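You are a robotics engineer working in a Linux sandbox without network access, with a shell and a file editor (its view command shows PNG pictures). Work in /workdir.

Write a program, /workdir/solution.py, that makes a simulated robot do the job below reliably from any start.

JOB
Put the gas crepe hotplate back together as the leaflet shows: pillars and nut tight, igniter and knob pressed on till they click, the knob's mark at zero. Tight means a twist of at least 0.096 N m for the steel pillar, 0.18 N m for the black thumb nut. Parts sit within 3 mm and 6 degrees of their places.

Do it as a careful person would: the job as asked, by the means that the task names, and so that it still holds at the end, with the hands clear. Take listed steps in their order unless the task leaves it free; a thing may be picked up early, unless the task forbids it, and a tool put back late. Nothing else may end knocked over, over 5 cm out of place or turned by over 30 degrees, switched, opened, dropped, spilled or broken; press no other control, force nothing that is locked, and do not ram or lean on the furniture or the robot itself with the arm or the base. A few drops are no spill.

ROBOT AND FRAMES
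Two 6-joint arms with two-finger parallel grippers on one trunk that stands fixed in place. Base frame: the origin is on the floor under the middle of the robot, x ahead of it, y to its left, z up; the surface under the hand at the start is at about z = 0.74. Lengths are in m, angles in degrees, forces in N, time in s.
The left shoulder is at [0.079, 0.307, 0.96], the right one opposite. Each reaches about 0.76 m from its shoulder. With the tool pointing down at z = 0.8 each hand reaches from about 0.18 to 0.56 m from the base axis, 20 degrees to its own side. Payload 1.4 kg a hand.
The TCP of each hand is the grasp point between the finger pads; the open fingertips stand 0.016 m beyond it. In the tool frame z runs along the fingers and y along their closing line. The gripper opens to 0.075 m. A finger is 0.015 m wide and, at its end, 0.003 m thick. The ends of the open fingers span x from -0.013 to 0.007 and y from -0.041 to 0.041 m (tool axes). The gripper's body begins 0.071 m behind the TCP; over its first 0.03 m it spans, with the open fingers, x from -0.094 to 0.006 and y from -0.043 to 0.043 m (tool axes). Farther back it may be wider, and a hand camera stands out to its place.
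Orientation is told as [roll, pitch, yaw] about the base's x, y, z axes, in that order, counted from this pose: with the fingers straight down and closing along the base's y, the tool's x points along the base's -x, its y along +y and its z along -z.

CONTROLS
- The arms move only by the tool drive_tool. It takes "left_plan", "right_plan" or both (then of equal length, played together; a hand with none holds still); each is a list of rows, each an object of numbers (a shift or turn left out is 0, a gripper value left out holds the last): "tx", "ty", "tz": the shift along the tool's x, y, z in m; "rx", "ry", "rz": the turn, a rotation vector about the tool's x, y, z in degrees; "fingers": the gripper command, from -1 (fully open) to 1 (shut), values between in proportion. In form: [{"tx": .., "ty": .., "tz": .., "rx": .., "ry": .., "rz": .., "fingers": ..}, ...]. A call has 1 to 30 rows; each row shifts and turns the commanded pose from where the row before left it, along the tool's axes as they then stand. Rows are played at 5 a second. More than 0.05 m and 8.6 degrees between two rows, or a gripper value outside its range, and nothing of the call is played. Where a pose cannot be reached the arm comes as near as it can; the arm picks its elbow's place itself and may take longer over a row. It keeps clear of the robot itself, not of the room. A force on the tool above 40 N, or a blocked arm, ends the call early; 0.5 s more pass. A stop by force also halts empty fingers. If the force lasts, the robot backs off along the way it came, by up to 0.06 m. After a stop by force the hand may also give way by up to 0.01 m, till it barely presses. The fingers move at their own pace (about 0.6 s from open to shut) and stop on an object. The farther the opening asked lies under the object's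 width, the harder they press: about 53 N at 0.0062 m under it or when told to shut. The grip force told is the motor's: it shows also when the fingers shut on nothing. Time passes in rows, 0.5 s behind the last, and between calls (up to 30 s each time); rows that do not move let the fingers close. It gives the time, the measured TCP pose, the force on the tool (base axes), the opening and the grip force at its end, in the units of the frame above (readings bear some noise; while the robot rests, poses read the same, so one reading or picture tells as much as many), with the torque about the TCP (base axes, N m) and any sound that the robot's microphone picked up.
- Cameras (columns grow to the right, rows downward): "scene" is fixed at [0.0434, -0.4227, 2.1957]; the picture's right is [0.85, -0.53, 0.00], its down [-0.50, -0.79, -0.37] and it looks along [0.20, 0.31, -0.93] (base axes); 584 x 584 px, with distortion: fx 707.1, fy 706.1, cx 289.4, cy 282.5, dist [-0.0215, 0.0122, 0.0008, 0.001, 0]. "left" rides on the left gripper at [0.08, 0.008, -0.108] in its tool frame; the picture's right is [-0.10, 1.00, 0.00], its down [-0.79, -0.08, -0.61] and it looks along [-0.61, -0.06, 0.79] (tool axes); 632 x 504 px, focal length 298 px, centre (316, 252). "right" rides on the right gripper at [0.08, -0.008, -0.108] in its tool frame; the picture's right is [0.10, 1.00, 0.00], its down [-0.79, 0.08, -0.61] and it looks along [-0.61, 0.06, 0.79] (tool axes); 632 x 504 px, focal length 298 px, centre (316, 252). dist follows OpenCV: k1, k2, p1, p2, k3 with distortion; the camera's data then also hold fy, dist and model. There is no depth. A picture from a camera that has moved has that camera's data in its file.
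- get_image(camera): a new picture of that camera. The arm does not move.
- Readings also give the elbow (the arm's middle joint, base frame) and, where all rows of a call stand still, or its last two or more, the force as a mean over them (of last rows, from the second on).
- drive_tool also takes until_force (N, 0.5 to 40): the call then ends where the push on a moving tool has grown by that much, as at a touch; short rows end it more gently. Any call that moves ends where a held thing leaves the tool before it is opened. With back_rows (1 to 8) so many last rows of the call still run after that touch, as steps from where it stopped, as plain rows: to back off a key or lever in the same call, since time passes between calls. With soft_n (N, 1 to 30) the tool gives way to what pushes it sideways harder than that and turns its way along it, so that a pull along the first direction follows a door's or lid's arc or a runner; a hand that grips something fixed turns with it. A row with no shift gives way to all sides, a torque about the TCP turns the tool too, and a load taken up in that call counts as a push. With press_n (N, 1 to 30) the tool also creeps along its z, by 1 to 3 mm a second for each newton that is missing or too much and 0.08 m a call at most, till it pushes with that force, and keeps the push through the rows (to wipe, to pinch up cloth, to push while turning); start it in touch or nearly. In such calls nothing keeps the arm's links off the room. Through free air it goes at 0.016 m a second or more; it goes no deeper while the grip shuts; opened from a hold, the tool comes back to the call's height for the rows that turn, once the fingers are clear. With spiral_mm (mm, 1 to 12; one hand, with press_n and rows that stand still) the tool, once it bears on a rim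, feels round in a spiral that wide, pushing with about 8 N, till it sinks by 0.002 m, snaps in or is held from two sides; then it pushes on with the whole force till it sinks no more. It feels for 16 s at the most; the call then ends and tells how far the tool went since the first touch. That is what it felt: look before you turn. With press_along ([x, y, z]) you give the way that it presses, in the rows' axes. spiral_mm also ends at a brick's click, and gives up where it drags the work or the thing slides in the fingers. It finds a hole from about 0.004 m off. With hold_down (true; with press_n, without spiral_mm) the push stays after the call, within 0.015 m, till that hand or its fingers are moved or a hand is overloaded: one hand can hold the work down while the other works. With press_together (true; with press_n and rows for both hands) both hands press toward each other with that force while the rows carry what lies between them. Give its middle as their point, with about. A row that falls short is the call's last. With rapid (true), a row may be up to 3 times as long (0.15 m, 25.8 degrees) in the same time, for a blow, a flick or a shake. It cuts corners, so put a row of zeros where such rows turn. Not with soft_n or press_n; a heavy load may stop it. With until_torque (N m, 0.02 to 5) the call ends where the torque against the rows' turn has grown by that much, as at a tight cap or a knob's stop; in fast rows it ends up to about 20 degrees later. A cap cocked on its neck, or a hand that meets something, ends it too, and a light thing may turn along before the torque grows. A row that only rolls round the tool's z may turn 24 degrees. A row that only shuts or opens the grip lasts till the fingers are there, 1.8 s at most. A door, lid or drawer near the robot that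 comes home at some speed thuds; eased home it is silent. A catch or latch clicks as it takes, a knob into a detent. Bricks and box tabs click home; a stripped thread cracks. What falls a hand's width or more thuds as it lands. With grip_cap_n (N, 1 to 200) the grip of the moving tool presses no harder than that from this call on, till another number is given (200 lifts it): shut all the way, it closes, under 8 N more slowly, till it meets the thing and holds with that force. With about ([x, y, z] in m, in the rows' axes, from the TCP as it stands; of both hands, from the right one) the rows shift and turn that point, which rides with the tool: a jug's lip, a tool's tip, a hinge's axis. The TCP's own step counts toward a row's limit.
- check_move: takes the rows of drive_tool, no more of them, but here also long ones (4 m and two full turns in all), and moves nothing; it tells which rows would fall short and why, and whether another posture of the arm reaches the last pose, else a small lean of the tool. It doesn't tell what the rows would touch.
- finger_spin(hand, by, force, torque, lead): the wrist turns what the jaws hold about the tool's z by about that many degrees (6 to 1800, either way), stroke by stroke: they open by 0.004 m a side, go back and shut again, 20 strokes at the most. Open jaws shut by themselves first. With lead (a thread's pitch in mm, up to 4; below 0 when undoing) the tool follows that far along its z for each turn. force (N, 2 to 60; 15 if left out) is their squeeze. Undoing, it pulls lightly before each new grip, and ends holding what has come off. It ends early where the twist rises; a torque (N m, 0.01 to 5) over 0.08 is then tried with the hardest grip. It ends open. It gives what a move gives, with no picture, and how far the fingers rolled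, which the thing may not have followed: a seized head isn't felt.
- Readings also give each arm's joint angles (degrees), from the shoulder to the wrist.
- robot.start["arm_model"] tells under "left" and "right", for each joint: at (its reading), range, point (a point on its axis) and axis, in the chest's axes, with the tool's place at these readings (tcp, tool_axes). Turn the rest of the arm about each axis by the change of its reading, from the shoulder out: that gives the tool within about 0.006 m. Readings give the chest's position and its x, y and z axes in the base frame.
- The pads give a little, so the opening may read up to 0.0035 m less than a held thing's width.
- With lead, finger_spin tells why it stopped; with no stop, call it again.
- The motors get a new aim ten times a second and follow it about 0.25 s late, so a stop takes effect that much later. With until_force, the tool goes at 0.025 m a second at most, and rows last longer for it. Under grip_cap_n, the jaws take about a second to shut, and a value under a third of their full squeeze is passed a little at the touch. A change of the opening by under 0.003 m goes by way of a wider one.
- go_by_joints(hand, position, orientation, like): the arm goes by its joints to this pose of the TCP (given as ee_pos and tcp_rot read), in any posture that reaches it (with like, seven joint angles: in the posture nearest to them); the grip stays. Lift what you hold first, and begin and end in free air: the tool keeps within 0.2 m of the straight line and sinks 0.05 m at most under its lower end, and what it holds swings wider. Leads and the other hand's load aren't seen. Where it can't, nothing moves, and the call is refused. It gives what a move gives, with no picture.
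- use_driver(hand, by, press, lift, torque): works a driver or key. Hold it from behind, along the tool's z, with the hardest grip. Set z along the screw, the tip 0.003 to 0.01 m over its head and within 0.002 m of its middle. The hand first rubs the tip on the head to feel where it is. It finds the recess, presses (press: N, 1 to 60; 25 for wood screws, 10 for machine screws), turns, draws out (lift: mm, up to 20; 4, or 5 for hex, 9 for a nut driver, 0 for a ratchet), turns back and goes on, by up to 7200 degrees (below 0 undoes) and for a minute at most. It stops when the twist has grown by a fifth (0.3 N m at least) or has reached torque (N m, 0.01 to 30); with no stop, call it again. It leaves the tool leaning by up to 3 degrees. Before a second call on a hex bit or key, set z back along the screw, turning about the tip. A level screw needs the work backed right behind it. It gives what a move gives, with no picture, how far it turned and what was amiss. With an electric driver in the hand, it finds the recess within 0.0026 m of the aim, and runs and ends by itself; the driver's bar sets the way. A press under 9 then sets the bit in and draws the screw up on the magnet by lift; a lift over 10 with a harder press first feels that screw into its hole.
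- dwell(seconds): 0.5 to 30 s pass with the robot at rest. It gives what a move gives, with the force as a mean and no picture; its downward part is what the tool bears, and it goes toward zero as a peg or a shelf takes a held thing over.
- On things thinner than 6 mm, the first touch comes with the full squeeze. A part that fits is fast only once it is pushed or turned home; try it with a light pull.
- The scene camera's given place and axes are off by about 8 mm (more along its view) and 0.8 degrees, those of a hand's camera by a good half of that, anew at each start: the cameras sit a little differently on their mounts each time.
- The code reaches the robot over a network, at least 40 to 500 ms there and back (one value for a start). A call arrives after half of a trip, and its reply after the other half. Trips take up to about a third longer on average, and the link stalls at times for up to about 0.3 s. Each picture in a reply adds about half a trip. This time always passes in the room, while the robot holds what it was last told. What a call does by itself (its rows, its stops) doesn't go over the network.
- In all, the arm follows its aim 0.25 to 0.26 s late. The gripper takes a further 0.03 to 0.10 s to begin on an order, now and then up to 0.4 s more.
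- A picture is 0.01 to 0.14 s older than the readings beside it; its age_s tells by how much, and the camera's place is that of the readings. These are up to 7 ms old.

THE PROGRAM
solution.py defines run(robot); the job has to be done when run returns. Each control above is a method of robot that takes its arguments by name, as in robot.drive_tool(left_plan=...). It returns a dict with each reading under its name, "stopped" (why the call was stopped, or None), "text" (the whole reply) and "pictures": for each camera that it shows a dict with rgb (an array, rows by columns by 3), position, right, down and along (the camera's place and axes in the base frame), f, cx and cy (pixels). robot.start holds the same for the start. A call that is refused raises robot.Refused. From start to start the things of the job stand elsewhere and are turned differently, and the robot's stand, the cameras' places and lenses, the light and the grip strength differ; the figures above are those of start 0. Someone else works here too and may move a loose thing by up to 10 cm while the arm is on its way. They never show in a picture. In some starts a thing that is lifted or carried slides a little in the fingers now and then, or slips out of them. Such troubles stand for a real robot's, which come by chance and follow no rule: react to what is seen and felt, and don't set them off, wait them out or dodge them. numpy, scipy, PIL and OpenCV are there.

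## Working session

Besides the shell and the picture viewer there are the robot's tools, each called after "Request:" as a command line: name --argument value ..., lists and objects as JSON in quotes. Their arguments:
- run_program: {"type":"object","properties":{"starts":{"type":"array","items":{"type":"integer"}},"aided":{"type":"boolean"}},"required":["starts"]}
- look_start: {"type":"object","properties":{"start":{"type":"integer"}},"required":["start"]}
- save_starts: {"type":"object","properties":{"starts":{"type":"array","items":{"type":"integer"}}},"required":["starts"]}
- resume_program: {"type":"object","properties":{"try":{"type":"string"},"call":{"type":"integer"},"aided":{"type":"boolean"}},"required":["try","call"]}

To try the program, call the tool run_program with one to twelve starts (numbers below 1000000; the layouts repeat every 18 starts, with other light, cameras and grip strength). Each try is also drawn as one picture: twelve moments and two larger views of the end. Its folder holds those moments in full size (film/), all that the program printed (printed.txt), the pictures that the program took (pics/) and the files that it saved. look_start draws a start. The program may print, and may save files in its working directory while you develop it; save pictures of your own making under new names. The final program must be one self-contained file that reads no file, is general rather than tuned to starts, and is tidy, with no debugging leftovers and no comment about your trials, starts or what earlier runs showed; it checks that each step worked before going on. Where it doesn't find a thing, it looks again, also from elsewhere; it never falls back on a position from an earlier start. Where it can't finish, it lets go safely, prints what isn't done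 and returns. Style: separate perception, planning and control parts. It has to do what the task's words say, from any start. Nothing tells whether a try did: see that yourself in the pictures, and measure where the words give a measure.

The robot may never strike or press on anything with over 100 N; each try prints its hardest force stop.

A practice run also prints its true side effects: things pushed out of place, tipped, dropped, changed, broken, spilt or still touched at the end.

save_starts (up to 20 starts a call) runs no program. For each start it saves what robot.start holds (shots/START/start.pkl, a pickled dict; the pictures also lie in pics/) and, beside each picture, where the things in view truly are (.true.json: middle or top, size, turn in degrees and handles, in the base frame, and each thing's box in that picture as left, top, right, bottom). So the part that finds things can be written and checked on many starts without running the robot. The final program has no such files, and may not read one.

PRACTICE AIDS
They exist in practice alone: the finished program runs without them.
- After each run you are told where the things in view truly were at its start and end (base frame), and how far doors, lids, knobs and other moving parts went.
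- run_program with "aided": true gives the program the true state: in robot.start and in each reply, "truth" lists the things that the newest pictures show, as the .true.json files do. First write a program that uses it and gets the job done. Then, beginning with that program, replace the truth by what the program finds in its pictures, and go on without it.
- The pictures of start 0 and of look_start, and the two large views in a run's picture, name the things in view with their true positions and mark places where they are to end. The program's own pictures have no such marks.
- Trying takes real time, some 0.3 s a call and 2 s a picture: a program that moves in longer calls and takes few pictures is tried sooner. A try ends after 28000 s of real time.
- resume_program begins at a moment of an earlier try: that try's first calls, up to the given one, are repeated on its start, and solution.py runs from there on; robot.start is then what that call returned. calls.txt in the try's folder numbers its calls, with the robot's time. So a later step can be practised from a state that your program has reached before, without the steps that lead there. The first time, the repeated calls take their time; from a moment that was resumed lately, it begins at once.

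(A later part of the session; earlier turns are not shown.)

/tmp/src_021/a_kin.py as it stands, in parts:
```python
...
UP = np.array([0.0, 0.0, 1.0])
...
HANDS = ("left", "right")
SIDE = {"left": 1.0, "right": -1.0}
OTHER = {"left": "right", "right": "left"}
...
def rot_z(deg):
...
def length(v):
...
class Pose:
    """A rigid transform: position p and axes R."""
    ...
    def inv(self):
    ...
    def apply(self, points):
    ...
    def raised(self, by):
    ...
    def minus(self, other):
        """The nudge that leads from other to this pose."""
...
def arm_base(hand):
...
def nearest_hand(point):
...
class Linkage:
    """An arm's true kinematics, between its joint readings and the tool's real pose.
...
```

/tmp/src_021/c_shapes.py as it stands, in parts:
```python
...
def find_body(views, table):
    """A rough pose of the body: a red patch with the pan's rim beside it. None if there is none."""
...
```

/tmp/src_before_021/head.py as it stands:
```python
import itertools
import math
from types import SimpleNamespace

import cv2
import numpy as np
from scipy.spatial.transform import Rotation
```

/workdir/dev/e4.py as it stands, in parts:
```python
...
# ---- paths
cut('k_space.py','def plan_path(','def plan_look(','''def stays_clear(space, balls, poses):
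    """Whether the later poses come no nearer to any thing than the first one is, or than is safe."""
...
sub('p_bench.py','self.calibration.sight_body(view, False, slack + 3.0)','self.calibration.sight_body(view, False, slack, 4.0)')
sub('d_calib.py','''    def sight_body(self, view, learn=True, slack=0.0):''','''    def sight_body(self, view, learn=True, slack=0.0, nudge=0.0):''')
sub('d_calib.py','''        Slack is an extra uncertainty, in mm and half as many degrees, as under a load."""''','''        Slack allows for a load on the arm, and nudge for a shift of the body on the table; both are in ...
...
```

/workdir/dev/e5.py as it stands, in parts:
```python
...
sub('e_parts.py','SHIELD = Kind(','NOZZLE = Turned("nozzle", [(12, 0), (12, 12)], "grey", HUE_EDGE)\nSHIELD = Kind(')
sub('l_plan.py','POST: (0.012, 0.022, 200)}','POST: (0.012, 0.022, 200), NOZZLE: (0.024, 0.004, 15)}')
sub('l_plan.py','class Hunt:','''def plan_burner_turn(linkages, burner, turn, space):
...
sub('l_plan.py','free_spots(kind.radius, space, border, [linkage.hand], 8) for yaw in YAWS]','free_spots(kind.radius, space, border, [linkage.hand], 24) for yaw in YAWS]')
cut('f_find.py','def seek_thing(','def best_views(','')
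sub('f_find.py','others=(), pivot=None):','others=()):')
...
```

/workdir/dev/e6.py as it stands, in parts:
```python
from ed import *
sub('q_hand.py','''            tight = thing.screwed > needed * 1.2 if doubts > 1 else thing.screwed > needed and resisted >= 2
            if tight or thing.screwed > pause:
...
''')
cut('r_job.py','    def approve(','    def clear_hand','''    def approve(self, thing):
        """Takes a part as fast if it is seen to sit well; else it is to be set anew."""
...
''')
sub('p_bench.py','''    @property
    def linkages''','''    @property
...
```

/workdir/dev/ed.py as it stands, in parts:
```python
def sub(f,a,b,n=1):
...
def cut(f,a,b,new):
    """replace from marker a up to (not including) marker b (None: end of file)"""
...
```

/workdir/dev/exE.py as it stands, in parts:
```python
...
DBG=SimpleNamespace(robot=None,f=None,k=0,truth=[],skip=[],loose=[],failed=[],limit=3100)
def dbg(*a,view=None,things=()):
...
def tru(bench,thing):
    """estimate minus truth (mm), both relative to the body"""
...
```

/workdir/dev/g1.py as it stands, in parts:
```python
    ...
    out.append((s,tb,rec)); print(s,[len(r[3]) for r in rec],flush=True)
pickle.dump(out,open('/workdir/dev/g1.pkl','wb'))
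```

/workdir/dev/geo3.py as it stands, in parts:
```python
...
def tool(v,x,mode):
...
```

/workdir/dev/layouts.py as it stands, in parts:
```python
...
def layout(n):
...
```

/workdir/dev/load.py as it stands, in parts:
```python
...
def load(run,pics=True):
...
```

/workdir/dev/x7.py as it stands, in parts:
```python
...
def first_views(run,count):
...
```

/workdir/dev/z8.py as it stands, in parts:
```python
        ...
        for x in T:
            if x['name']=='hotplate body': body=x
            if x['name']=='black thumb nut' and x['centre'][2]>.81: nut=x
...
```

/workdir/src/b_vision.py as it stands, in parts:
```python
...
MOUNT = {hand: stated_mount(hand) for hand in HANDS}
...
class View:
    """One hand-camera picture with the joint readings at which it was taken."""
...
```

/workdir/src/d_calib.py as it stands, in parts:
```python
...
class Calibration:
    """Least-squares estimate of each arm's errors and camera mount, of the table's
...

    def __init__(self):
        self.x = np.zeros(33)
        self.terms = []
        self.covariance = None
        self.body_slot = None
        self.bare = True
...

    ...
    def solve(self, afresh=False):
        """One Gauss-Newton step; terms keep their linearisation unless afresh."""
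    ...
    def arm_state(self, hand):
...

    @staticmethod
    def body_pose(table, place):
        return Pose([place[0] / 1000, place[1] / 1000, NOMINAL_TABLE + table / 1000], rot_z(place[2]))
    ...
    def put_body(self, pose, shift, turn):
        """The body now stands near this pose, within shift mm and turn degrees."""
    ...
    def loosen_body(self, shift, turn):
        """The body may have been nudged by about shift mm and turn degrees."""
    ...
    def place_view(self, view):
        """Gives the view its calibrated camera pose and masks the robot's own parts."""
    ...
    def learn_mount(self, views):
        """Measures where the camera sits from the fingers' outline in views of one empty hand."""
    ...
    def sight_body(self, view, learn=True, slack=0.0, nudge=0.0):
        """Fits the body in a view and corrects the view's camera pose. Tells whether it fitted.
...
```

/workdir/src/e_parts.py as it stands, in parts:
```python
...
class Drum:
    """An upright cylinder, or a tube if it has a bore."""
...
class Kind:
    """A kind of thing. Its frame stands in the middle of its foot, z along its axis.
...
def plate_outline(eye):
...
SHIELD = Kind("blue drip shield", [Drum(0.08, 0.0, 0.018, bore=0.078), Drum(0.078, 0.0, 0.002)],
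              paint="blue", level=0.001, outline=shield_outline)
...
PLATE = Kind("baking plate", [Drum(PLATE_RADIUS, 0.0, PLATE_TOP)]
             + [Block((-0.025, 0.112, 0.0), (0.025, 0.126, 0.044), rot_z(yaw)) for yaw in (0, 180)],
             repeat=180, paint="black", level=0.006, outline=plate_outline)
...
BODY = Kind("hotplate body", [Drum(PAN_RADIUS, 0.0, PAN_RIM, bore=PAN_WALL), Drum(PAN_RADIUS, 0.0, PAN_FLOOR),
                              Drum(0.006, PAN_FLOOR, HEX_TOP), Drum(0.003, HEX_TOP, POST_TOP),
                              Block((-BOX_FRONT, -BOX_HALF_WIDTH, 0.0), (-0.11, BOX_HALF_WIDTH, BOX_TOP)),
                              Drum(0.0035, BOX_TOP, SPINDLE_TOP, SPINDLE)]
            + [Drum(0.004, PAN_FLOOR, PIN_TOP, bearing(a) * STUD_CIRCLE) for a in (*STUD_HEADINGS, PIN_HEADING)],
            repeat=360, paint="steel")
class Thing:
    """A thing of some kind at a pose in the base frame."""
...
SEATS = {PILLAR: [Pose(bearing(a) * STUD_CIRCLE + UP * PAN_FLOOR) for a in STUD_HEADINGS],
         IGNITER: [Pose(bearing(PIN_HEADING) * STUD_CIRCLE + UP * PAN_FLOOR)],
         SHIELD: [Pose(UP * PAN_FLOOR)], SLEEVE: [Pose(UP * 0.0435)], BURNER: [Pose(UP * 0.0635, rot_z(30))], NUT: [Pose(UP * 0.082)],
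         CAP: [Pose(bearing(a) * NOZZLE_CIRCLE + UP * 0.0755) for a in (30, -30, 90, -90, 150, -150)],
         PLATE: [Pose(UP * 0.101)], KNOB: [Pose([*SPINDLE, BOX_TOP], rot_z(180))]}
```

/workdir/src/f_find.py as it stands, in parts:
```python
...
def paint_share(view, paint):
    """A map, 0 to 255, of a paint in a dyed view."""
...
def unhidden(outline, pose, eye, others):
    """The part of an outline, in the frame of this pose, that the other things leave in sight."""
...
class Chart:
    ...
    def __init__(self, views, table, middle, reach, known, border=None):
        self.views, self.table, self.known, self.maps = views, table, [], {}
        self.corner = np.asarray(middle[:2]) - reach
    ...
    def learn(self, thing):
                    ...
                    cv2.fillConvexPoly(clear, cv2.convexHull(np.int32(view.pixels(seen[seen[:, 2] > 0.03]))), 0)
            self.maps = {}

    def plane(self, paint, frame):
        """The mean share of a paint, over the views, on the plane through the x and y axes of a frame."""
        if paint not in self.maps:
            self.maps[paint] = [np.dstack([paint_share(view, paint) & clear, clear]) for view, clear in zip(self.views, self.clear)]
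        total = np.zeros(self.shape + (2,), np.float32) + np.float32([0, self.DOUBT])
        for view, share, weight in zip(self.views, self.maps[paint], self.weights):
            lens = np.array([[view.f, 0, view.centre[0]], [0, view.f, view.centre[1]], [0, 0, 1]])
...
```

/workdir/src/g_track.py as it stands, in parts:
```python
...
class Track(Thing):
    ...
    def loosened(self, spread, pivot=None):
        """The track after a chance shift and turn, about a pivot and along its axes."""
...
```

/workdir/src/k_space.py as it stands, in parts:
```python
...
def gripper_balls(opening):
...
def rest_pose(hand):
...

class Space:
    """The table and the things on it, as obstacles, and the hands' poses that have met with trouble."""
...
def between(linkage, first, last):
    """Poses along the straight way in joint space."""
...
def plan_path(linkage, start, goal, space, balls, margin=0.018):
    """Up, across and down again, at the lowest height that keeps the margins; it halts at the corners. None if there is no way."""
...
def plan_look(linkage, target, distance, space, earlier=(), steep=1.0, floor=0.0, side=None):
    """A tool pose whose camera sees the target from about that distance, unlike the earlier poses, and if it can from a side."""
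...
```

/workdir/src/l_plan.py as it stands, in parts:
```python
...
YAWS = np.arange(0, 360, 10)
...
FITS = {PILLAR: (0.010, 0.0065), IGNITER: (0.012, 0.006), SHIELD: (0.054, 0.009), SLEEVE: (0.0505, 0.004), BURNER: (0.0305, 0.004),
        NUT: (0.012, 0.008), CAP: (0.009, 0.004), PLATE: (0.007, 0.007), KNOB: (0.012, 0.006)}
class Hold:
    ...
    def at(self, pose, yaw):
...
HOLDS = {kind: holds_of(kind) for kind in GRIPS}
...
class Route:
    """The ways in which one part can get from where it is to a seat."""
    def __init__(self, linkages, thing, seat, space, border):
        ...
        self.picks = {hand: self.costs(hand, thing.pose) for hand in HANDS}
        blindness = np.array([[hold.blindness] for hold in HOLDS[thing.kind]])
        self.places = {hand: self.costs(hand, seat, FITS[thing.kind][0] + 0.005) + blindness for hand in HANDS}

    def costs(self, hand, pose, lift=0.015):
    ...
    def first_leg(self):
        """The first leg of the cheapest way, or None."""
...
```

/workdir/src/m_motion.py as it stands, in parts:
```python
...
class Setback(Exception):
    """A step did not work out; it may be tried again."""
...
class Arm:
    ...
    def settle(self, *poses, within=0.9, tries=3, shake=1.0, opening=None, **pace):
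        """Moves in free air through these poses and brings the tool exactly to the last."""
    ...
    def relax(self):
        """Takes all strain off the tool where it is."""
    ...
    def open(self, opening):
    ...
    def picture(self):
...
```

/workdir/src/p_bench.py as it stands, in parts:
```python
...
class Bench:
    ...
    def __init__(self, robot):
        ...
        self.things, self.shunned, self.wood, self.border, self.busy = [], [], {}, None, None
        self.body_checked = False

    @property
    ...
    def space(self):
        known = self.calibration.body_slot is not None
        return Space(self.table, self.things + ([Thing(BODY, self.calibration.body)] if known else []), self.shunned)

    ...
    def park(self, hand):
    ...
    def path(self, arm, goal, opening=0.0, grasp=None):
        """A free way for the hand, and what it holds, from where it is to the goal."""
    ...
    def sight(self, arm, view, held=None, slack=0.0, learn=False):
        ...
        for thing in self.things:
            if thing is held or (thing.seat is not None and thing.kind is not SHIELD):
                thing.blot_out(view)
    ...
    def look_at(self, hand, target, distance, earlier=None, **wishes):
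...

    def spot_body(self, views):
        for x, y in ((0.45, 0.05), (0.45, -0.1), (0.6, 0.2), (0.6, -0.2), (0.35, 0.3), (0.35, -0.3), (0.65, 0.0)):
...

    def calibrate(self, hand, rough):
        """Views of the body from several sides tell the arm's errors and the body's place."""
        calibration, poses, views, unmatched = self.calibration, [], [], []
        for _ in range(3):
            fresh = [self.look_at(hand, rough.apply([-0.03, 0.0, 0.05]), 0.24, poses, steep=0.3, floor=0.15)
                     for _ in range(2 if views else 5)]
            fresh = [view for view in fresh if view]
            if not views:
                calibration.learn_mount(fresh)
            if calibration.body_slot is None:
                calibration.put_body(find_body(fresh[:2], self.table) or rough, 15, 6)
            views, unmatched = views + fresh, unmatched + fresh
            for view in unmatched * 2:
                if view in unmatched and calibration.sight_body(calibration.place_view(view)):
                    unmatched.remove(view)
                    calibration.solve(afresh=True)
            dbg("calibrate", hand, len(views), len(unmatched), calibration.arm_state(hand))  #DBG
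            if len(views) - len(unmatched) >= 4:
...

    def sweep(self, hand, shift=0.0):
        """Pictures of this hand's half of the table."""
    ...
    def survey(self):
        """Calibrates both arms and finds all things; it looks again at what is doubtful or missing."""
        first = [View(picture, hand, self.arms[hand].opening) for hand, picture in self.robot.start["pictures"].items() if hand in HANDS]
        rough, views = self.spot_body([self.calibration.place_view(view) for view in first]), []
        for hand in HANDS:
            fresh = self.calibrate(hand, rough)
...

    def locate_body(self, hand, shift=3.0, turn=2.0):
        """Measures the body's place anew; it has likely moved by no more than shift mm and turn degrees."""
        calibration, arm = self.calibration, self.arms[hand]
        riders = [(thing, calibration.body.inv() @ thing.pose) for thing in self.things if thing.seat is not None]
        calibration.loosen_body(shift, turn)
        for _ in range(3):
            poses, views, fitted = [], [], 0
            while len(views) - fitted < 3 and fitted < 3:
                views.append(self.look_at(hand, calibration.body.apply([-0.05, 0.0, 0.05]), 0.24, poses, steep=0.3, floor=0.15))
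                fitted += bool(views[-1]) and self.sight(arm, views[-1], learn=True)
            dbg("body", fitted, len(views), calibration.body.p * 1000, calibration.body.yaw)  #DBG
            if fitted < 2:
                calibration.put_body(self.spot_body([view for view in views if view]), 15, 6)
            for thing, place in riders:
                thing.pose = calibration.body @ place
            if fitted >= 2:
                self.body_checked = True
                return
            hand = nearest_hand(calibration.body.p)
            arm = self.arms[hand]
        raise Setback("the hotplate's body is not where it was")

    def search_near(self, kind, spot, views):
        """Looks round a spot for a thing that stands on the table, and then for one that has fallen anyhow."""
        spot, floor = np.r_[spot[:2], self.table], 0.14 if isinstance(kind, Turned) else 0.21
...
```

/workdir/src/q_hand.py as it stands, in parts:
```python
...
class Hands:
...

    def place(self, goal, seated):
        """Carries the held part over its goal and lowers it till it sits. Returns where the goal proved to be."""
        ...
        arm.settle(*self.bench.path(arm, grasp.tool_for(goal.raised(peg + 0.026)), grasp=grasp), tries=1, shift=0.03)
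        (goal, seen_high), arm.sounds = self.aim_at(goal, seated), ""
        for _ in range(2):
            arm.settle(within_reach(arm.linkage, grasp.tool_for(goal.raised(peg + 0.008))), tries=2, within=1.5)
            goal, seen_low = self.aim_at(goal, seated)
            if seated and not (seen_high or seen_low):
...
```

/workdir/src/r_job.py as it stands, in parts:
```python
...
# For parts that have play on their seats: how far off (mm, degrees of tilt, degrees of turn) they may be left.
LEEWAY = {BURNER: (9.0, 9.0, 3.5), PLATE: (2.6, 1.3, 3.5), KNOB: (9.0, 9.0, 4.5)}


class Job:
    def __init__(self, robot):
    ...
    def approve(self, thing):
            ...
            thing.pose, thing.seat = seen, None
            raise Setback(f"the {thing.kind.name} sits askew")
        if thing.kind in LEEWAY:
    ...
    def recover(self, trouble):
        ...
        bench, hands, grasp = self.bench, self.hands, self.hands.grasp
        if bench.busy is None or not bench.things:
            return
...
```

View /workdir/view/a.png

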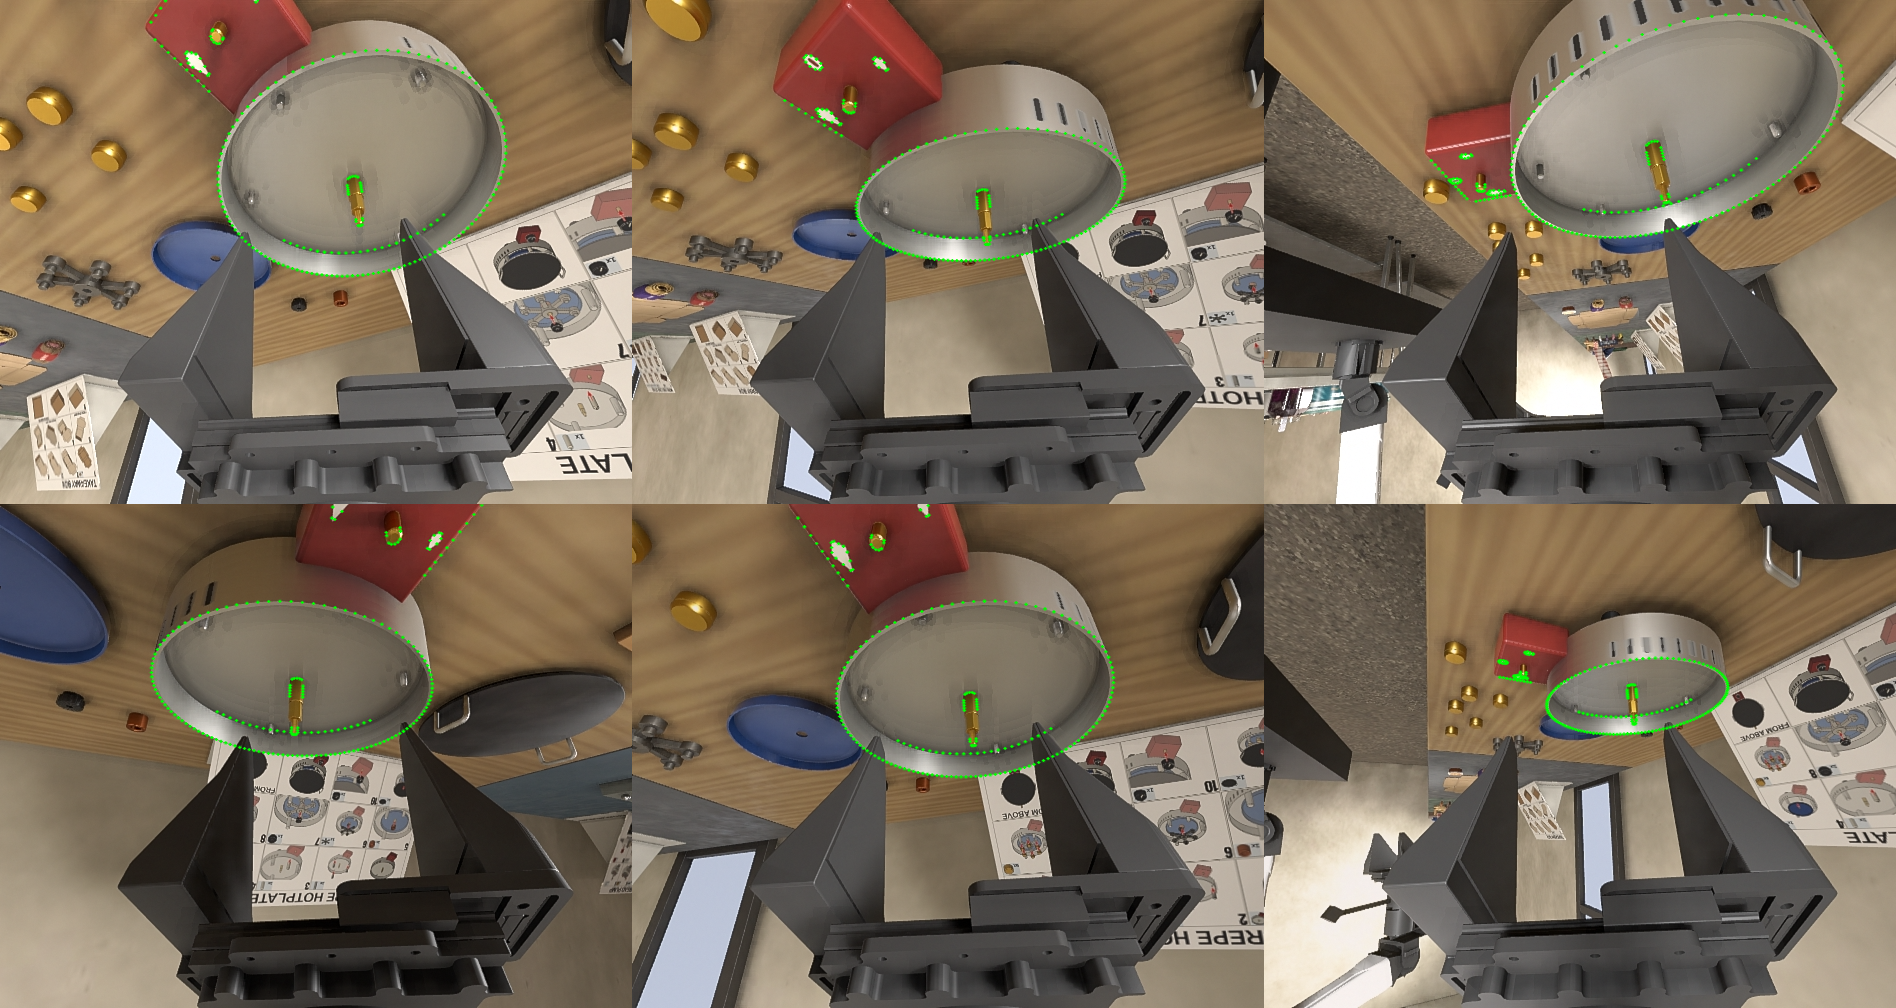

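```bash
cd /workdir; cat dev/ed.py; sed -n 60,110p src/b_vision.py; cat src/g_track.py; cat dev/x7.py
```

```text
def sub(f,a,b,n=1):
    s=open('/workdir/src/'+f).read(); assert a in s,(f,a); open('/workdir/src/'+f,'w').write(s.replace(a,b,n))
def cut(f,a,b,new):
    """replace from marker a up to (not including) marker b (None: end of file)"""
    s=open('/workdir/src/'+f).read(); i=s.index(a); j=len(s) if b is None else s.index(b,i+1); open('/workdir/src/'+f,'w').write(s[:i]+new+s[j:])
        xy = (np.asarray(uv, float) - self.centre) / self.f
        return np.concatenate([xy, np.ones_like(xy[..., :1])], -1) @ self.camera.R.T

    def on_level(self, uv, z):
        """Where the rays through these pixels meet the level plane at height z."""
        d = self.rays(uv)
        return self.camera.p + d * ((z - self.camera.p[2]) / np.minimum(d[..., 2:], -1e-3))

    def shows(self, uv):
        u, v = np.rint(uv[..., 0]).astype(int), np.rint(uv[..., 1]).astype(int)
        inside = (u > 1) & (v > 1) & (u < self.width - 2) & (v < self.height - 2)
        return inside & (self.clear[np.clip(v, 0, self.height - 1), np.clip(u, 0, self.width - 1)] > 0)

    def sample(self, uv, width=1):
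        flat = np.ascontiguousarray(uv, np.float32).reshape(-1, 2)
        count = len(flat)
        flat = np.pad(flat, ((0, -count % 1024 if count else 1024), (0, 0))).reshape(-1, 1024, 2)
        values = cv2.remap(self.channels(max(width, 1.5)), flat, None, cv2.INTER_LINEAR, borderMode=cv2.BORDER_REPLICATE)
        return values.reshape(-1, 3)[:count].reshape(*uv.shape[:-1], 3)

    def cover(self, points, margin=2):
        """Marks the hull of these points (camera axes) as hidden."""
        hull = cv2.convexHull(np.rint(np.clip(self.pixels(points), -3000, 3000)).astype(np.int32))
        cv2.fillConvexPoly(self.clear, hull, 0)
        cv2.polylines(self.clear, [hull], True, 0, 2 * margin + 1)


class Outline:
    """Edge samples of a shape: points, tangents, outward directions and edge styles."""

    def __init__(self, points, tangents, outward, style):
        self.points = np.asarray(points, float).reshape(-1, 3)
        self.tangents = np.broadcast_to(tangents, self.points.shape)
        self.outward = np.broadcast_to(outward, self.points.shape)
        self.style = np.broadcast_to(np.asarray(style, np.float32), (len(self.points), 4))

    def __add__(self, other):
        return Outline(*(np.concatenate(pair) for pair in zip(self.fields(), other.fields())))

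    def __len__(self):
        return len(self.points)

    def fields(self):
        return self.points, self.tangents, self.outward, self.style

    def where(self, keep):
        return Outline(*(field[keep] for field in self.fields()))

    def moved(self, pose):
        return Outline(pose.apply(self.points), self.tangents @ pose.R.T, self.outward @ pose.R.T, self.style)

# ======================================================================================
# Perception: following one part from picture to picture
# ======================================================================================

SWELL, SWELL_CHANGE, USUAL_SWELL = 0.2, 0.12, {CAP: 0.3, BURNER: -0.3}


class Track(Thing):
    """A thing with the covariance of its shift (mm) and turn (degrees), about its middle and along its own axes.

    A seventh unknown tells by how many pixels its picture is swollen, so that its size is not taken for nearness."""

    def __init__(self, kind, pose, covariance=None, swell=None):
        super().__init__(kind, pose)
        self.covariance = np.diag([1e-4] * 6 + [SWELL ** 2]) if covariance is None else covariance
        self.swell, self.agree, self.count, self.surprise = USUAL_SWELL.get(kind, 0.05) if swell is None else swell, 0.0, 0, 0.0

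    @property
    def frame(self):
        return Pose(self.middle, self.pose.R)

    @property
    def share(self):
        """How much of its outline lay on edges in the last view."""
        return self.agree / (self.count + 3)

    def at(self, pose):
        return Track(self.kind, pose, self.covariance, self.swell)

    def loosened(self, spread, pivot=None):
        """The track after a chance shift and turn, about a pivot and along its axes."""
        there = self.frame.inv() @ (pivot or Pose(self.middle))
        J = np.stack([(there @ Pose().nudged(d) @ there.inv()).minus(Pose()) / 0.01 for d in np.eye(6) * 0.01], 1) * spread
        more = np.pad(J @ J.T, (0, 1)) + np.diag([0] * 6 + [SWELL_CHANGE ** 2])
        return Track(self.kind, self.pose, self.covariance + more, self.swell)

    def fitted(self, view, others=(), reaches=(4, 3, 2), guesses=0):
        """The track after this view. For a thing that may be far off, the fit also starts from the best of so many guesses."""
        root, frame, to_camera = np.linalg.cholesky(self.covariance), self.frame, view.camera.inv()
        from_frame, starts = frame.inv() @ self.pose, np.zeros((1, 7))

        def moved(z):
            return frame @ Pose().nudged(root[:6] @ z) @ from_frame

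        def fit(start):
            sight = view, lambda eye: unhidden(self.kind.outline(eye), moved(start), eye, others), lambda z: to_camera @ moved(z)
            z, information, agree, count = fit_edges([sight], start, 0, np.ones(7), reaches, 0.9, lambda z: self.swell + root[6] @ z)
            after = Track(self.kind, moved(z), root @ np.linalg.inv(information + np.eye(7)) @ root.T, self.swell + root[6] @ z)
            after.agree, after.count, after.surprise = agree, count, length(z)
            return after

        if guesses:
            tried = np.random.default_rng(0).normal(size=(guesses, 7)) * 1.3
            eye = self.pose.inv().apply(view.camera.p)
            scores = placement_scores(view, unhidden(self.kind.outline(eye), self.pose, eye, others), [to_camera @ moved(z) for z in tried], 3)
            starts = np.r_[starts, tried[np.argsort(-scores)[:4]]]
        return max(map(fit, starts), key=lambda after: after.share - 0.01 * after.surprise ** 2)

    def pixels_from(self, other, view):
        """How far its outline lies from that of another track in a view, at the most."""
        outline = self.kind.outline(self.pose.inv().apply(view.camera.p))
        uv, normal = edge_normals(view, outline.moved(view.camera.inv() @ self.pose))
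        return np.abs(((view.project(other.pose.apply(outline.points)) - uv) * normal).sum(1)).max()

    @property
    def foot_covariance(self):
        """That of its foot's place on the level plane, in square mm."""
        lever = np.radians(np.cross(np.eye(3), -UP * self.kind.height * 500)).T
        J = self.pose.R[:2] @ np.c_[np.eye(3), lever, np.zeros(3)]
        return J @ self.covariance @ J.T
from common import *
import pickle,resource,time
def first_views(run,count):
    V=[];w={'left':.075,'right':.075}
    with open(glob.glob(f'/workdir/runs/{run}/log.pkl')[0],'rb') as f:
        while len(V)<count:
            n,name,kw,r,t=pickle.load(f)
            if name=='get_image':
                h=kw['camera']; p=r['pictures'][h]; p['rgb']=cv2.imdecode(p['rgb'],1); v=View(p,h,.075); v.truth=r.get('truth',[]); V.append(v)
    return V
if __name__=='__main__':
  for name in sys.argv[1:]:
    d=pickle.load(open(f'/workdir/runs/{name}/found.pkl','rb')); C=Calibration(); C.x=d[4]; C.body_slot=33; b=Pose(d[0],d[1]); V=first_views(name,32); t0=time.process_time()
    for v in V: C.place_view(v)
    for h in HANDS:
        W=[v for v in V if v.hand==h]; w=wood_tint(W)
        for v in W: dye(v,w)
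    ch=Chart(V,b.p[2],b.p,np.array([.36,.66]),[Thing(BODY,b)]); F=ch.find(INVENTORY)
    print(name,len(F),' '.join('%s%.2f[%.0f]'%(t.kind.name.split()[-1][:3],t.merit,1000*min([length(Thing(t.kind,Pose(o[1],o[2])).middle-t.middle) for o in d[2] if o[0]==t.kind.name],default=-1)) for t in F),'%.0fs'%(time.process_time()-t0),resource.getrusage(0).ru_maxrss//1024,flush=True)
```

```bash
cd /workdir; for d in runs/022_start1{69,71,76} runs/021_start1{32,44}; do awk -v d=${d#runs/} '/== baking plate/{on=1; print d; next} /==/{on=0} on && /over|lower|bear|check|in hand/{print "    ", $0}' $d/trace.txt | sed -E 's/ +/ /g; s/\[ /[/g; s/ \]/]/g; s/q \[.*//' | cut -c1-110; done; cat dev/p14.py; cat src/head.py
```

```text
022_start169
 604 2141s in hand 0.75|0.75/52 [-1.5 0.4 -1. 0.5 0.3 -0.5] #135
 609 2158s in hand 0.70|0.70/54 [3.4 0.6 -3.8 1.6 -1.4 1.2] #136
 611 2164s in hand 0.71|0.71/53 [0.3 0.1 -0.2 -0. -0.1 0.2] #137
 612 2170s over [-0.1 -0.4 11.1 0. -0.1 -0.2] 
 613 2173s lower 2.1 [0.6 1.4 4.6 -0.2 -0.2 0.1] 
 614 2176s lower -4.4 [1.1 -1. 2.2 -0.6 -0.5 -0.] 
 615 2179s bear [1.7 1.2 1. 0.1 -0.2 0.1] 
 620 2193s check True 0.70/118 [1.7 0.1 0.9 0.2 -0.5 0.2] tru [0. -1. 0.9] T0 Y-90 z101 #138
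022_start171
 590 1896s in hand 0.77|0.77/57 [-1. 0.6 -0.3 0.2 0. -0.6] #125
 595 1913s in hand 0.35|0.69/58 [-0.8 1.7 -4.1 2.2 -0.7 -0.4] SLID #126
 597 1918s in hand 0.75|0.75/58 [-0.5 0.2 -0. 0.1 0. -0.1] #127
 599 1926s over [-0.6 0. 10.6 -0.1 0.1 -0.] 
 600 1929s lower 1.6 [0. -0.2 4.9 -0.1 -0.2 -0.] 
 601 1932s lower -4.1 [0.9 -0.4 2.4 -0.3 -0.1 0.] 
 602 1934s bear [-0.1 0.5 1.5 0.1 -0. 0.] 
 607 1947s check True 0.63/125 [1.9 1. 0.3 -0.3 -0.6 -0.4] tru [0.2 0.1 0.3] T0 Y-90 z101 #128
022_start176
 616 2092s in hand 0.62|0.74/58 [-0.2 -0. 0.1 -0.1 -0.2 -0.1] #132
 621 2109s in hand 0.33|0.74/60 [-1.7 1.4 -2.8 2. -0.8 0.1] SLID #133
 623 2115s in hand 0.75|0.75/60 [0.1 -0. 0.1 0.1 0. 0.1] #134
 625 2124s over [-0.2 0.4 12.1 -0.1 0. -0.] 
 626 2127s lower 3.1 [0.4 0.2 7.8 -0.2 -0.3 -0.1] 
 627 2129s bear [-3.1 0.5 4.4 0.4 0.6 -0.3] 
 628 2132s lower -4.6 [-1.3 -0.9 4.1 -0.4 0.2 -0.3] 
 629 2134s bear [-2.4 0.6 3.2 0.1 0.5 -0.2] 
 634 2147s check True 0.65/103 [-0.2 0.6 0.7 0.8 -0.5 1.5] tru [-0.9 -0.4 0.7] T0 Y-91 z101 #135
021_start132
 522 1450s in hand 0.70|0.81/58 [-2.6 -0.4 -1.4 -0.3 -0.5 -1.5] #99
 527 1463s in hand 0.64|0.65/59 [1.7 -0.9 -2.7 -1.3 -0.6 -0.6] #100
 530 1469s in hand 0.72|0.72/58 [2.7 -0.8 -2.8 -1.4 -0.8 -1.1] #101
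 531 1473s over [0.6 -0.4 11.2 -0.1 -0.1 -0.2] 
 532 1475s lower 1.2 [0.5 0.7 2.4 0.1 0. -0.1] 
 533 1476s lower -4.0 [0.7 0.4 2.2 0.3 -0.3 0.] 
 538 1485s check True 0.88/90 [1.3 0.5 0. 0.3 -0.1 2.] tru [0.7 -0.4 0.] T0 Y-91 z101 #102
021_start144
 615 1609s in hand 0.74|0.77/55 [-1. 1. -1.2 0.6 -0. -0.8] #113
 620 1621s in hand 0.65|0.64/55 [3.3 0.5 -2.2 1. -0.8 1.3] #114
 623 1627s in hand 0.63|0.62/55 [3.5 0.4 -2.4 1.1 -0.9 1.4] #115
 626 1635s over [0.8 -0.6 11.8 -0.1 0.2 0.1] 
 627 1637s lower 1.8 [0.5 -0.5 3.9 -0.1 -0.2 -0.2] 
 628 1638s lower -4.0 [0.9 -1.7 1.4 -0.4 -0.4 0.] 
 633 1648s check True 0.71/114 [2. -0.8 0.4 -0.1 -0.1 0.6] tru [0.5 0.5 0.4] T0 Y-92 z101 #116
from layouts import *
import time
L={h:Linkage(h,np.zeros(10)) for h in HANDS}
def lean(T): return round(angle_between(T.R[:,2],-UP))
only=[k for k in SEATS if k.name.split()[-1][:3] in sys.argv[1].split(',')] or list(SEATS)
for n in map(int,sys.argv[2:]):
    b,F,d=layout(n); t0=time.time(); o=[]
    border=d[3] if len(d)>3 else np.float32(b.apply([[-.25,-.6,0],[.4,-.6,0],[.4,.6,0],[-.25,.6,0]])[:,None,:2])
    for kind,seats in SEATS.items():
        todo=[t for t in F if t.kind is kind]
        for seat in seats:
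            if not todo: o.append('MISSING'); continue
            th=min(todo,key=lambda t:(t.pose.tilt>45,length(t.middle-b.p))); todo.remove(th); S=b@seat; txt=kind.name.split()[-1][:3]+':'
            if kind is KNOB: th.pose=th.pose@Pose(R=rot_z(n*100))
            if th.pose.tilt>45:
                bo=[t for t in F if t.kind is BOARD][0]
                th.pose=min((th,th.reversed()),key=lambda t:bo.distance(t.pose.p)).pose; txt+='L'
                th.pose=Pose(th.pose.p,turn_onto(th.pose.R[:,2],th.pose.R[:,2]*[1,1,0])@th.pose.R) if th.middle[2]-b.p[2]<.0122 else th.pose
                th.pose=th.pose.raised(max(0,b.p[2]+kind.radius-th.middle[2]))
            if kind in only:
              for k in range(4):
                sp=Space(b.p[2],F+[Thing(BODY,b)]); g=Route(L,th,S,sp,border).first_leg()
                if g is None: txt+='NONE'; break
                txt+='%s%s%d/%d'%(g.hand[0],'D'*g.hold.drags,lean(g.hold.at(th.pose,g.yaw)),lean(g.hold.at(g.goal,g.yaw)))+'(%.1f)'%g.cost+('' if g.final else '>'); th.pose=g.goal
                if g.final: break
            th.pose=S
            if kind not in only: continue
            if kind in(PILLAR,NUT):
                st=[plan_stroke(L[h],kind,S,sp.without(th)) for h in HANDS]; txt+='['+','.join('%d@%d'%(x[2]-x[3],lean(x[1].tool)) if x else '-' for x in st)+']'
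            o.append(txt)
    print(n,' '.join(o),'%.0fs'%(time.time()-t0),flush=True)
import functools
import itertools
import math
from types import SimpleNamespace

import cv2
import numpy as np
```

```bash
cd /workdir; cat > /tmp/e1.py <<'E'
import sys; sys.path.insert(0,'/workdir/dev')
from ed import *
sub('head.py','import functools','import contextlib\nimport functools')
# memory
sub('f_find.py','''        if paint not in self.maps:
            self.maps[paint] = [np.dstack([paint_share(view, paint) & clear, clear]) for view, clear in zip(self.views, self.clear)]
''','''        if paint not in self.shares:
            self.shares.clear()
            self.shares[paint] = [np.dstack([paint_share(view, paint) & clear, clear]) for view, clear in zip(self.views, self.clear)]
''')
sub('f_find.py','zip(self.views, self.maps[paint], self.weights)','zip(self.views, self.shares[paint], self.weights)')
sub('f_find.py','self.views, self.table, self.known, self.maps = views, table, [], {}','self.views, self.table, self.known, self.maps, self.shares = views, table, [], {}, {}')
sub('f_find.py','            self.maps = {}\n','            self.maps, self.shares = {}, {}\n')
# calibration
sub('d_calib.py','''    @staticmethod
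    def search_body(''','''    def learn_views(self, views):
        """Learns from views of the body if four or more agree, and tells whether they did.

        The first view has the least to go by, so it is fitted anew at the end; if the others disagree, another goes first."""
        known = self.terms
        for first in range(len(views)):
            self.terms, fitted = list(known), []
            for view in (views[first:] + views[:first]) * 2:
                if view not in fitted and self.sight_body(self.place_view(view)):
                    fitted.append(view)
                    self.solve(afresh=True)
            dbg("learn", first, len(fitted), len(views))  #DBG
            if len(fitted) >= 4:
                del self.terms[len(known)]
                self.solve(afresh=True)
                self.sight_body(self.place_view(fitted[0]))
                return True
            self.terms = known
            self.solve()
            self.solve(afresh=True)
        return False

    @staticmethod
    def search_body(''')
cut('p_bench.py','    def calibrate(self, hand, rough):','    def sweep(','''    def calibrate(self, hand, rough):
        """Views of the body from several sides tell the arm's errors and the body's place."""
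        calibration, poses, views = self.calibration, [], []
        for count in (5, 2, 2):
            fresh = [self.look_at(hand, rough.apply([-0.03, 0.0, 0.05]), 0.24, poses, steep=0.3, floor=0.15) for _ in range(count)]
            fresh = [view for view in fresh if view]
            if fresh and not views:
                calibration.learn_mount(fresh)
            if not self.wood:
                calibration.put_body(find_body(fresh[:2], self.table) or rough, 15, 6)
            views += fresh
            if calibration.learn_views(views):
                dbg("calibrate", hand, len(views), calibration.arm_state(hand))  #DBG
                return views
        raise Setback(f"the {hand} camera could not be matched with the hotplate's body")

''')
sub('p_bench.py','''        first = [View(picture, hand, self.arms[hand].opening) for hand, picture in self.robot.start["pictures"].items() if hand in HANDS]
        rough, views = self.spot_body([self.calibration.place_view(view) for view in first]), []
''','''        self.calibration.reset()
        self.things, self.wood, self.border = [], {}, None
        rough, views = self.spot_body([arm.picture() for arm in self.arms.values()]), []
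''')
sub('d_calib.py','''    def __init__(self):
        self.x = np.zeros(33)''','''    def __init__(self):
        self.reset()

    def reset(self):
        self.x = np.zeros(33)''')
# sight / locate_body
sub('p_bench.py','if thing is held or (thing.seat is not None and thing.kind is not SHIELD):','if thing is held or (thing.pose.p[2] > self.table + 0.03 and thing.kind is not SHIELD):')
cut('p_bench.py','    def locate_body(','    def search_near(','''    def locate_body(self, hand, shift=3.0, turn=2.0):
        """Measures the body's place anew; it has likely moved by no more than shift mm and turn degrees."""
        calibration, earlier, fitted = self.calibration, self.calibration.body_slot, 0
        riders = [(thing, calibration.body.inv() @ thing.pose) for thing in self.things if thing.pose.p[2] > self.table + 0.03]
        calibration.loosen_body(shift, turn)
        for attempt in range(3):
            poses, views, fitted = [], [], 0
            while len(views) - fitted < 3 and fitted < 3:
                views.append(self.look_at(hand, calibration.body.apply([-0.05, 0.0, 0.05]), 0.24, poses, steep=0.3, floor=0.15))
                fitted += bool(views[-1]) and self.sight(self.arms[hand], views[-1], learn=True)
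            dbg("body", fitted, len(views), calibration.body.p * 1000, calibration.body.yaw)  #DBG
            if fitted < 2 and attempt < 2:
                calibration.put_body(self.spot_body([view for view in views if view]), 15, 6)
            elif fitted < 2:
                calibration.body_slot = earlier
            for thing, place in riders:
                thing.pose = calibration.body @ place
            if fitted >= 2:
                self.body_checked = True
                return
            hand = nearest_hand(calibration.body.p)
        raise Setback("the hotplate's body is not where it was")

''')
# lookout
sub('p_bench.py','self.body_checked = False\n','self.guards, self.body_checked = [], False\n')
sub('p_bench.py','return Space(self.table, self.things + (','return Space(self.table, self.things + self.guards + (')
sub('p_bench.py','''    def spot_body(self, views):''','''    @contextlib.contextmanager
    def lookout(self):
        """Lends the idle arm, posted where it sees the body past the busy hand, or None if there is no such place."""
        busy, idle, body = self.busy, OTHER[self.busy], self.calibration.body
        self.guards, self.busy = hand_guards(busy, self.arm.pose), idle
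        try:
            try:
                view = self.look_at(idle, body.apply([-0.08, 0.0, 0.07]), 0.26, floor=0.15, side=body.R @ [-0.6, 0.45 * SIDE[idle], 1.0])
                yield self.arms[idle] if view else None
            finally:
                self.park(idle)
        finally:
            self.guards, self.busy = [], busy

    def spot_body(self, views):''')
sub('k_space.py','''class Space:''','''def hand_guards(hand, tool):
    """Upright drums round a hand at this pose and round its forearm, as obstacles for the other hand."""
    wrist = tool.apply([-0.044, 0.0, -0.2])
    drums = [(tool.p, 0.035), (tool.apply([-0.045, 0.0, -0.1]), 0.085), (tool.apply([0.07, 0.0, -0.115]), 0.05),
             (wrist, 0.08), (0.6 * wrist + 0.4 * arm_base(hand), 0.08)]
    return [Thing(Kind("hand", [Drum(radius, 0.0, 0.45)]), Pose(point - UP * 0.6 * radius)) for point, radius in drums]


class Space:''')
sub('q_hand.py','''    def place(self, goal, seated):''','''    def see_from(self, lookout, spread):
        """Measures the held part against the body in a picture from the other hand. Tells whether both were well seen."""
        grasp, view = self.grasp, lookout.picture()
        if not grasp.firm:
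            raise Astray(grasp.thing)
        grasp.thing.pose = grasp.pose
        matched = self.bench.sight(lookout, view, grasp.thing)
        seen = grasp.track.at(grasp.pose).loosened(spread).fitted(view, self.bench.guards, (7, 5, 3, 2), 400)
        dbg("lookout", matched, "%.2f/%d" % (seen.share, seen.count), seen.pose.minus(grasp.pose), "off", seen.pose.minus(self.bench.calibration.body @ SEATS[PLATE][0])[:5], tru(self.bench, seen), view=view, things=[seen])  #DBG
        if not matched or seen.share < 0.42 or seen.agree < 25:
            return False
        grasp.track, grasp.in_tool = seen, grasp.arm.pose.inv() @ seen.pose
        return True

    def guide_down(self, goal):
        """The plate hides the body from the hand that holds it, so the other hand watches it go down. Tells whether that could be done."""
        grasp, arm = self.grasp, self.grasp.arm
        with self.bench.lookout() as lookout:
            if not lookout or not self.see_from(lookout, (5, 5, 4, 1.2, 1.2, 2)):
                return False
            for attempt in range(4):
                for height in (0.006, 0.002) if attempt else (0.014, 0.006, 0.002):
                    grasp.bear(0.0)
                    arm.settle(grasp.tool_for(goal.raised(height)), within=0.8, shake=0.8, tries=2, shift=0.004)
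                    self.see_from(lookout, (1.2, 1.2, 1.2, 0.6, 0.6, 0.7))
                arm.settle(grasp.tool_for(goal), shake=0.6, tries=1)
                arm.relax()
                self.see_from(lookout, (1.2, 1.2, 1.2, 0.6, 0.6, 0.7))
                off = grasp.pose.minus(goal)
                dbg("laid", off)  #DBG
                if length(off[:2]) < 1.2 + 0.2 * attempt and off[2] < 3 and abs(off[5]) < 2.5:
                    break
        return True

    def place(self, goal, seated):''')
sub('q_hand.py','''        (goal, seen_high), arm.sounds = self.aim_at(goal, seated), ""
''','''        (goal, seen_high), arm.sounds = self.aim_at(goal, seated), ""
        if seated and kind is PLATE and self.guide_down(goal):
            return goal
''')
sub('r_job.py','''            raise Setback(f"the {thing.kind.name} sits askew")''','''            raise Askew(f"the {thing.kind.name} sits askew")''')
sub('r_job.py','''class Job:''','''class Askew(Setback):
    """A part was seen to sit badly; it only has to be set anew."""


class Job:''')
sub('r_job.py','if bench.busy is None or not bench.things:','if bench.busy is None or not bench.things or isinstance(trouble, Askew):')
sub('r_job.py','PLATE: (2.6, 1.3, 3.5)','PLATE: (2.4, 1.3, 3.5)')
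E
python3 /tmp/e1.py; cd dev; cat > p20.py <<'E'
from layouts import *
L={h:Linkage(h,np.zeros(10)) for h in HANDS}
for n in range(18):
    b,F,d=layout(n)
    border=d[3] if len(d)>3 else np.float32(b.apply([[-.25,-.6,0],[.4,-.6,0],[.4,.6,0],[-.25,.6,0]])[:,None,:2])
    for kind,seats in SEATS.items():
        if kind is PLATE: break
        for t,s in zip([t for t in F if t.kind is kind],seats): t.pose=b@s
    th=[t for t in F if t.kind is PLATE][0]; S=b@SEATS[PLATE][0]
    for k in range(3):
        g=Route(L,th,S,Space(b.p[2],F+[Thing(BODY,b)]),border).first_leg(); th.pose=g.goal
        if g.final: break
    th.pose=g.goal.raised(.033); tool=g.hold.at(th.pose,g.yaw); G=hand_guards(g.hand,tool); idle=OTHER[g.hand]
    sp=Space(b.p[2],F+G+[Thing(BODY,b)])
    P=plan_look(L[idle],b.apply([-.08,0,.07]),.26,sp,floor=.15,side=b.R@[-.6,.45*SIDE[idle],1.])
    if P is None: print(n,'NONE'); continue
    cam=P@MOUNT[idle]; e=b.inv().apply(cam.p)
    way=plan_path(L[idle],rest_pose(idle),P,sp,gripper_balls(.075)); back=plan_path(L[idle],P,rest_pose(idle),sp,gripper_balls(.075))
    A=gripper_balls(.005); B=gripper_balls(.075)
    gap=lambda P:(np.linalg.norm(tool.apply(A[:,:3])[:,None]-P.apply(B[:,:3])[None],axis=-1)-A[:,3:]-B[:,3]).min()
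    full=[q for a,c in zip([rest_pose(idle)]+way,way) for q in between(L[idle],a,c)]
    o=plate_outline(S.inv().apply(cam.p)); vis=len(unhidden(o,g.goal,g.goal.inv().apply(cam.p),G))
    px=lambda p:(lambda s:(s[:2]/s[2]*298+[316,252]).astype(int))(cam.inv().apply(b.apply(p)))
    print(n,np.round(b.p[:2],2),g.hand,'tool',np.round(b.inv().apply(tool.p),2),'cam',np.round(e,2),'gap %.3f %.3f'%(gap(P),min(map(gap,full))),bool(back),vis,len(o),px([-.15,0,.04]),px([0,0,.11]))
E
python3 p20.py
```

```text
0 [0.43 0.06] left tool [0.02 0.12 0.16] cam [-0.21 -0.11  0.27] gap 0.077 0.078 True 162 182 [371  75] [244 233]
1 [0.44 0.18] left tool [ 0.02 -0.12  0.16] cam [-0.33 -0.24  0.27] gap 0.098 0.098 True 146 182 [350 113] [264 198]
2 [0.67 0.01] left tool [0.01 0.12 0.15] cam [-0.25 -0.1   0.24] gap 0.082 0.082 True 157 182 [363  66] [259 232]
3 [0.55 0.03] left tool [0.01 0.12 0.16] cam [-0.21 -0.1   0.27] gap 0.074 0.074 True 157 182 [371  75] [245 234]
4 [ 0.49 -0.02] left tool [0.02 0.12 0.16] cam [-0.21 -0.1   0.27] gap 0.077 0.077 True 162 182 [370  74] [245 234]
5 [0.4  0.13] left tool [ 0.02 -0.12  0.16] cam [-0.35 -0.27  0.39] gap 0.146 0.068 True 139 182 [342 120] [268 194]
6 [0.46 0.18] left tool [ 0.02 -0.12  0.16] cam [-0.35 -0.26  0.39] gap 0.148 0.090 True 139 182 [341 120] [269 194]
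7 [0.45 0.07] left tool [0.02 0.12 0.16] cam [-0.22 -0.1   0.27] gap 0.074 0.074 True 162 182 [368  71] [248 235]
8 [0.59 0.02] left tool [0.01 0.12 0.16] cam [-0.22 -0.1   0.27] gap 0.071 0.071 True 157 182 [367  71] [249 236]
9 [ 0.5  -0.02] left tool [0.02 0.12 0.16] cam [-0.21 -0.1   0.27] gap 0.076 0.076 True 162 182 [370  74] [246 234]
10 [0.51 0.05] left tool [0.02 0.12 0.16] cam [-0.2  -0.12  0.27] gap 0.083 0.083 True 162 182 [376  82] [237 230]
11 [0.46 0.07] left tool [0.02 0.12 0.16] cam [-0.22 -0.1   0.27] gap 0.074 0.074 True 162 182 [368  72] [248 235]
12 [0.47 0.18] left tool [ 0.02 -0.12  0.16] cam [-0.34 -0.23  0.27] gap 0.103 0.103 True 148 182 [349 112] [265 199]
13 [ 0.54 -0.09] left tool [0.01 0.12 0.16] cam [-0.21 -0.11  0.27] gap 0.077 0.077 True 160 182 [373  78] [242 232]
14 [0.49 0.08] left tool [0.02 0.12 0.16] cam [-0.22 -0.1   0.27] gap 0.073 0.073 True 162 182 [367  70] [250 236]
15 [0.56 0.02] left tool [0.01 0.12 0.16] cam [-0.22 -0.09  0.27] gap 0.070 0.070 True 160 182 [366  69] [251 237]
16 [0.56 0.18] left tool [ 0.01 -0.12  0.16] cam [-0.44 -0.23  0.32] gap 0.180 0.111 True 137 182 [335 117] [278 194]
17 [ 0.55 -0.09] left tool [0.01 0.12 0.16] cam [-0.21 -0.11  0.27] gap 0.076 0.076 True 160 182 [372  76] [243 233]
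```

```bash
cd /workdir; cat > /tmp/e2.py <<'E'
import sys; sys.path.insert(0,'/workdir/dev')
from ed import *
sub('l_plan.py','''        blindness = np.array([[hold.blindness] for hold in HOLDS[thing.kind]])
        self.places = {hand: self.costs(hand, seat, FITS[thing.kind][0] + 0.005) + blindness for hand in HANDS}
''','''        self.places = {hand: self.costs(hand, seat, FITS[thing.kind][0] + 0.005) + self.sight_costs(hand) for hand in HANDS}

    def sight_costs(self, hand):
        """What each hold costs in sight at the seat. The plate is watched by the other hand, so its handle on that side is dearer."""
        if self.thing.kind is not PLATE:
            return np.array([[hold.blindness] for hold in HOLDS[self.thing.kind]])
        return 2.0 * np.array([[SIDE[hand] * (hold.at(self.seat, yaw).p - self.seat.p)[1] < 0 for yaw in YAWS] for hold in HOLDS[PLATE]])
''')
E
python3 /tmp/e2.py; cd dev; sed -i "s/print(n,np.round(b.p\[:2\],2),g.hand,/print(n,np.round(b.p[:2],2),g.hand,'%d %.1f'%(k,g.cost),/" p20.py; python3 p20.py | awk '$1==1||$1==5||$1==6||$1==12||$1==16||$1==2'; cat > z10.py <<'E'
from x7 import *
def dbg(*a,**k): pass
import common; common.dbg=lambda *a,**k: LOG.append(a[1:])
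for run in sorted(glob.glob('/workdir/runs/02[12]_start*')):
    name=run.split('/')[-1]; LOG=[]
    try: V=first_views(name,21)
    except Exception: continue
    C=Calibration(); t0=time.process_time(); ok=[]
    for h in HANDS:
        W=[v for v in V if v.hand==h][:5]
        if not W: continue
        C.learn_mount(W)
        if h=='left': C.put_body(find_body(W[:2],C.table),15,6)
        ok.append(C.learn_views(W))
    B=[t for v in V for t in v.truth if t['name']=='hotplate body'][0]
    try: d=pickle.load(open(run+'/found.pkl','rb')); dx=np.abs(C.x[:33]-d[4][:33]).max()
    except Exception: dx=-1
    print(name,ok,LOG,np.round((C.body.p-np.r_[B['centre'][:2],.74]-rot_z(B['yaw']+90)@[.02,0,0])*1000,1),'%.1f %.1f %.0fs'%(C.body.yaw-B['yaw']-90,dx,time.process_time()-t0),flush=True)
E
python3 z10.py; python3 x7.py 022_start178
```

```text
1 [0.44 0.18] left 0 1.5 tool [0.01 0.12 0.16] cam [-0.17 -0.14  0.27] gap 0.094 0.094 True 160 182 [385 100] [221 218]
2 [0.67 0.01] left 0 5.1 tool [0.01 0.12 0.15] cam [-0.25 -0.1   0.24] gap 0.082 0.082 True 157 182 [363  66] [259 232]
5 [0.4  0.13] left 0 0.9 tool [0.02 0.12 0.16] cam [-0.2  -0.12  0.27] gap 0.084 0.084 True 162 182 [377  83] [236 229]
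6 [0.46 0.18] left 0 1.5 tool [0.01 0.12 0.16] cam [-0.28 -0.11  0.2 ] gap 0.112 0.112 True 166 182 [364  71] [261 223]
12 [0.47 0.18] left 0 1.3 tool [0.02 0.12 0.16] cam [-0.23 -0.13  0.24] gap 0.111 0.111 True 164 182 [376  78] [244 226]
16 [0.56 0.18] left 0 5.2 tool [ 0.01 -0.12  0.16] cam [-0.44 -0.23  0.32] gap 0.180 0.111 True 137 182 [335 117] [278 194]
022_start178 18 lea0.62[0] pla0.77[0] shi0.53[0] bur0.69[0] boa0.60[0] sle0.53[0] nut0.60[0] kno0.48[0] pil0.74[0] pil0.66[0] pil0.50[0] ign0.47[0] cap0.62[0] cap0.60[0] cap0.59[0] cap0.55[0] cap0.49[0] cap0.49[0] 30s 244Traceback (most recent call last):
  File "/workdir/dev/z10.py", line 13, in <module>
    if h=='left': C.put_body(find_body(W[:2],C.table),15,6)
                  ~~~~~~~~~~^^^^^^^^^^^^^^^^^^^^^^^^^^^^^^^
  File "/workdir/src/d_calib.py", line 72, in put_body
    mean = np.array([pose.p[0] * 1000, pose.p[1] * 1000, pose.yaw])
                     ^^^^^^
AttributeError: 'NoneType' object has no attribute 'p'
```

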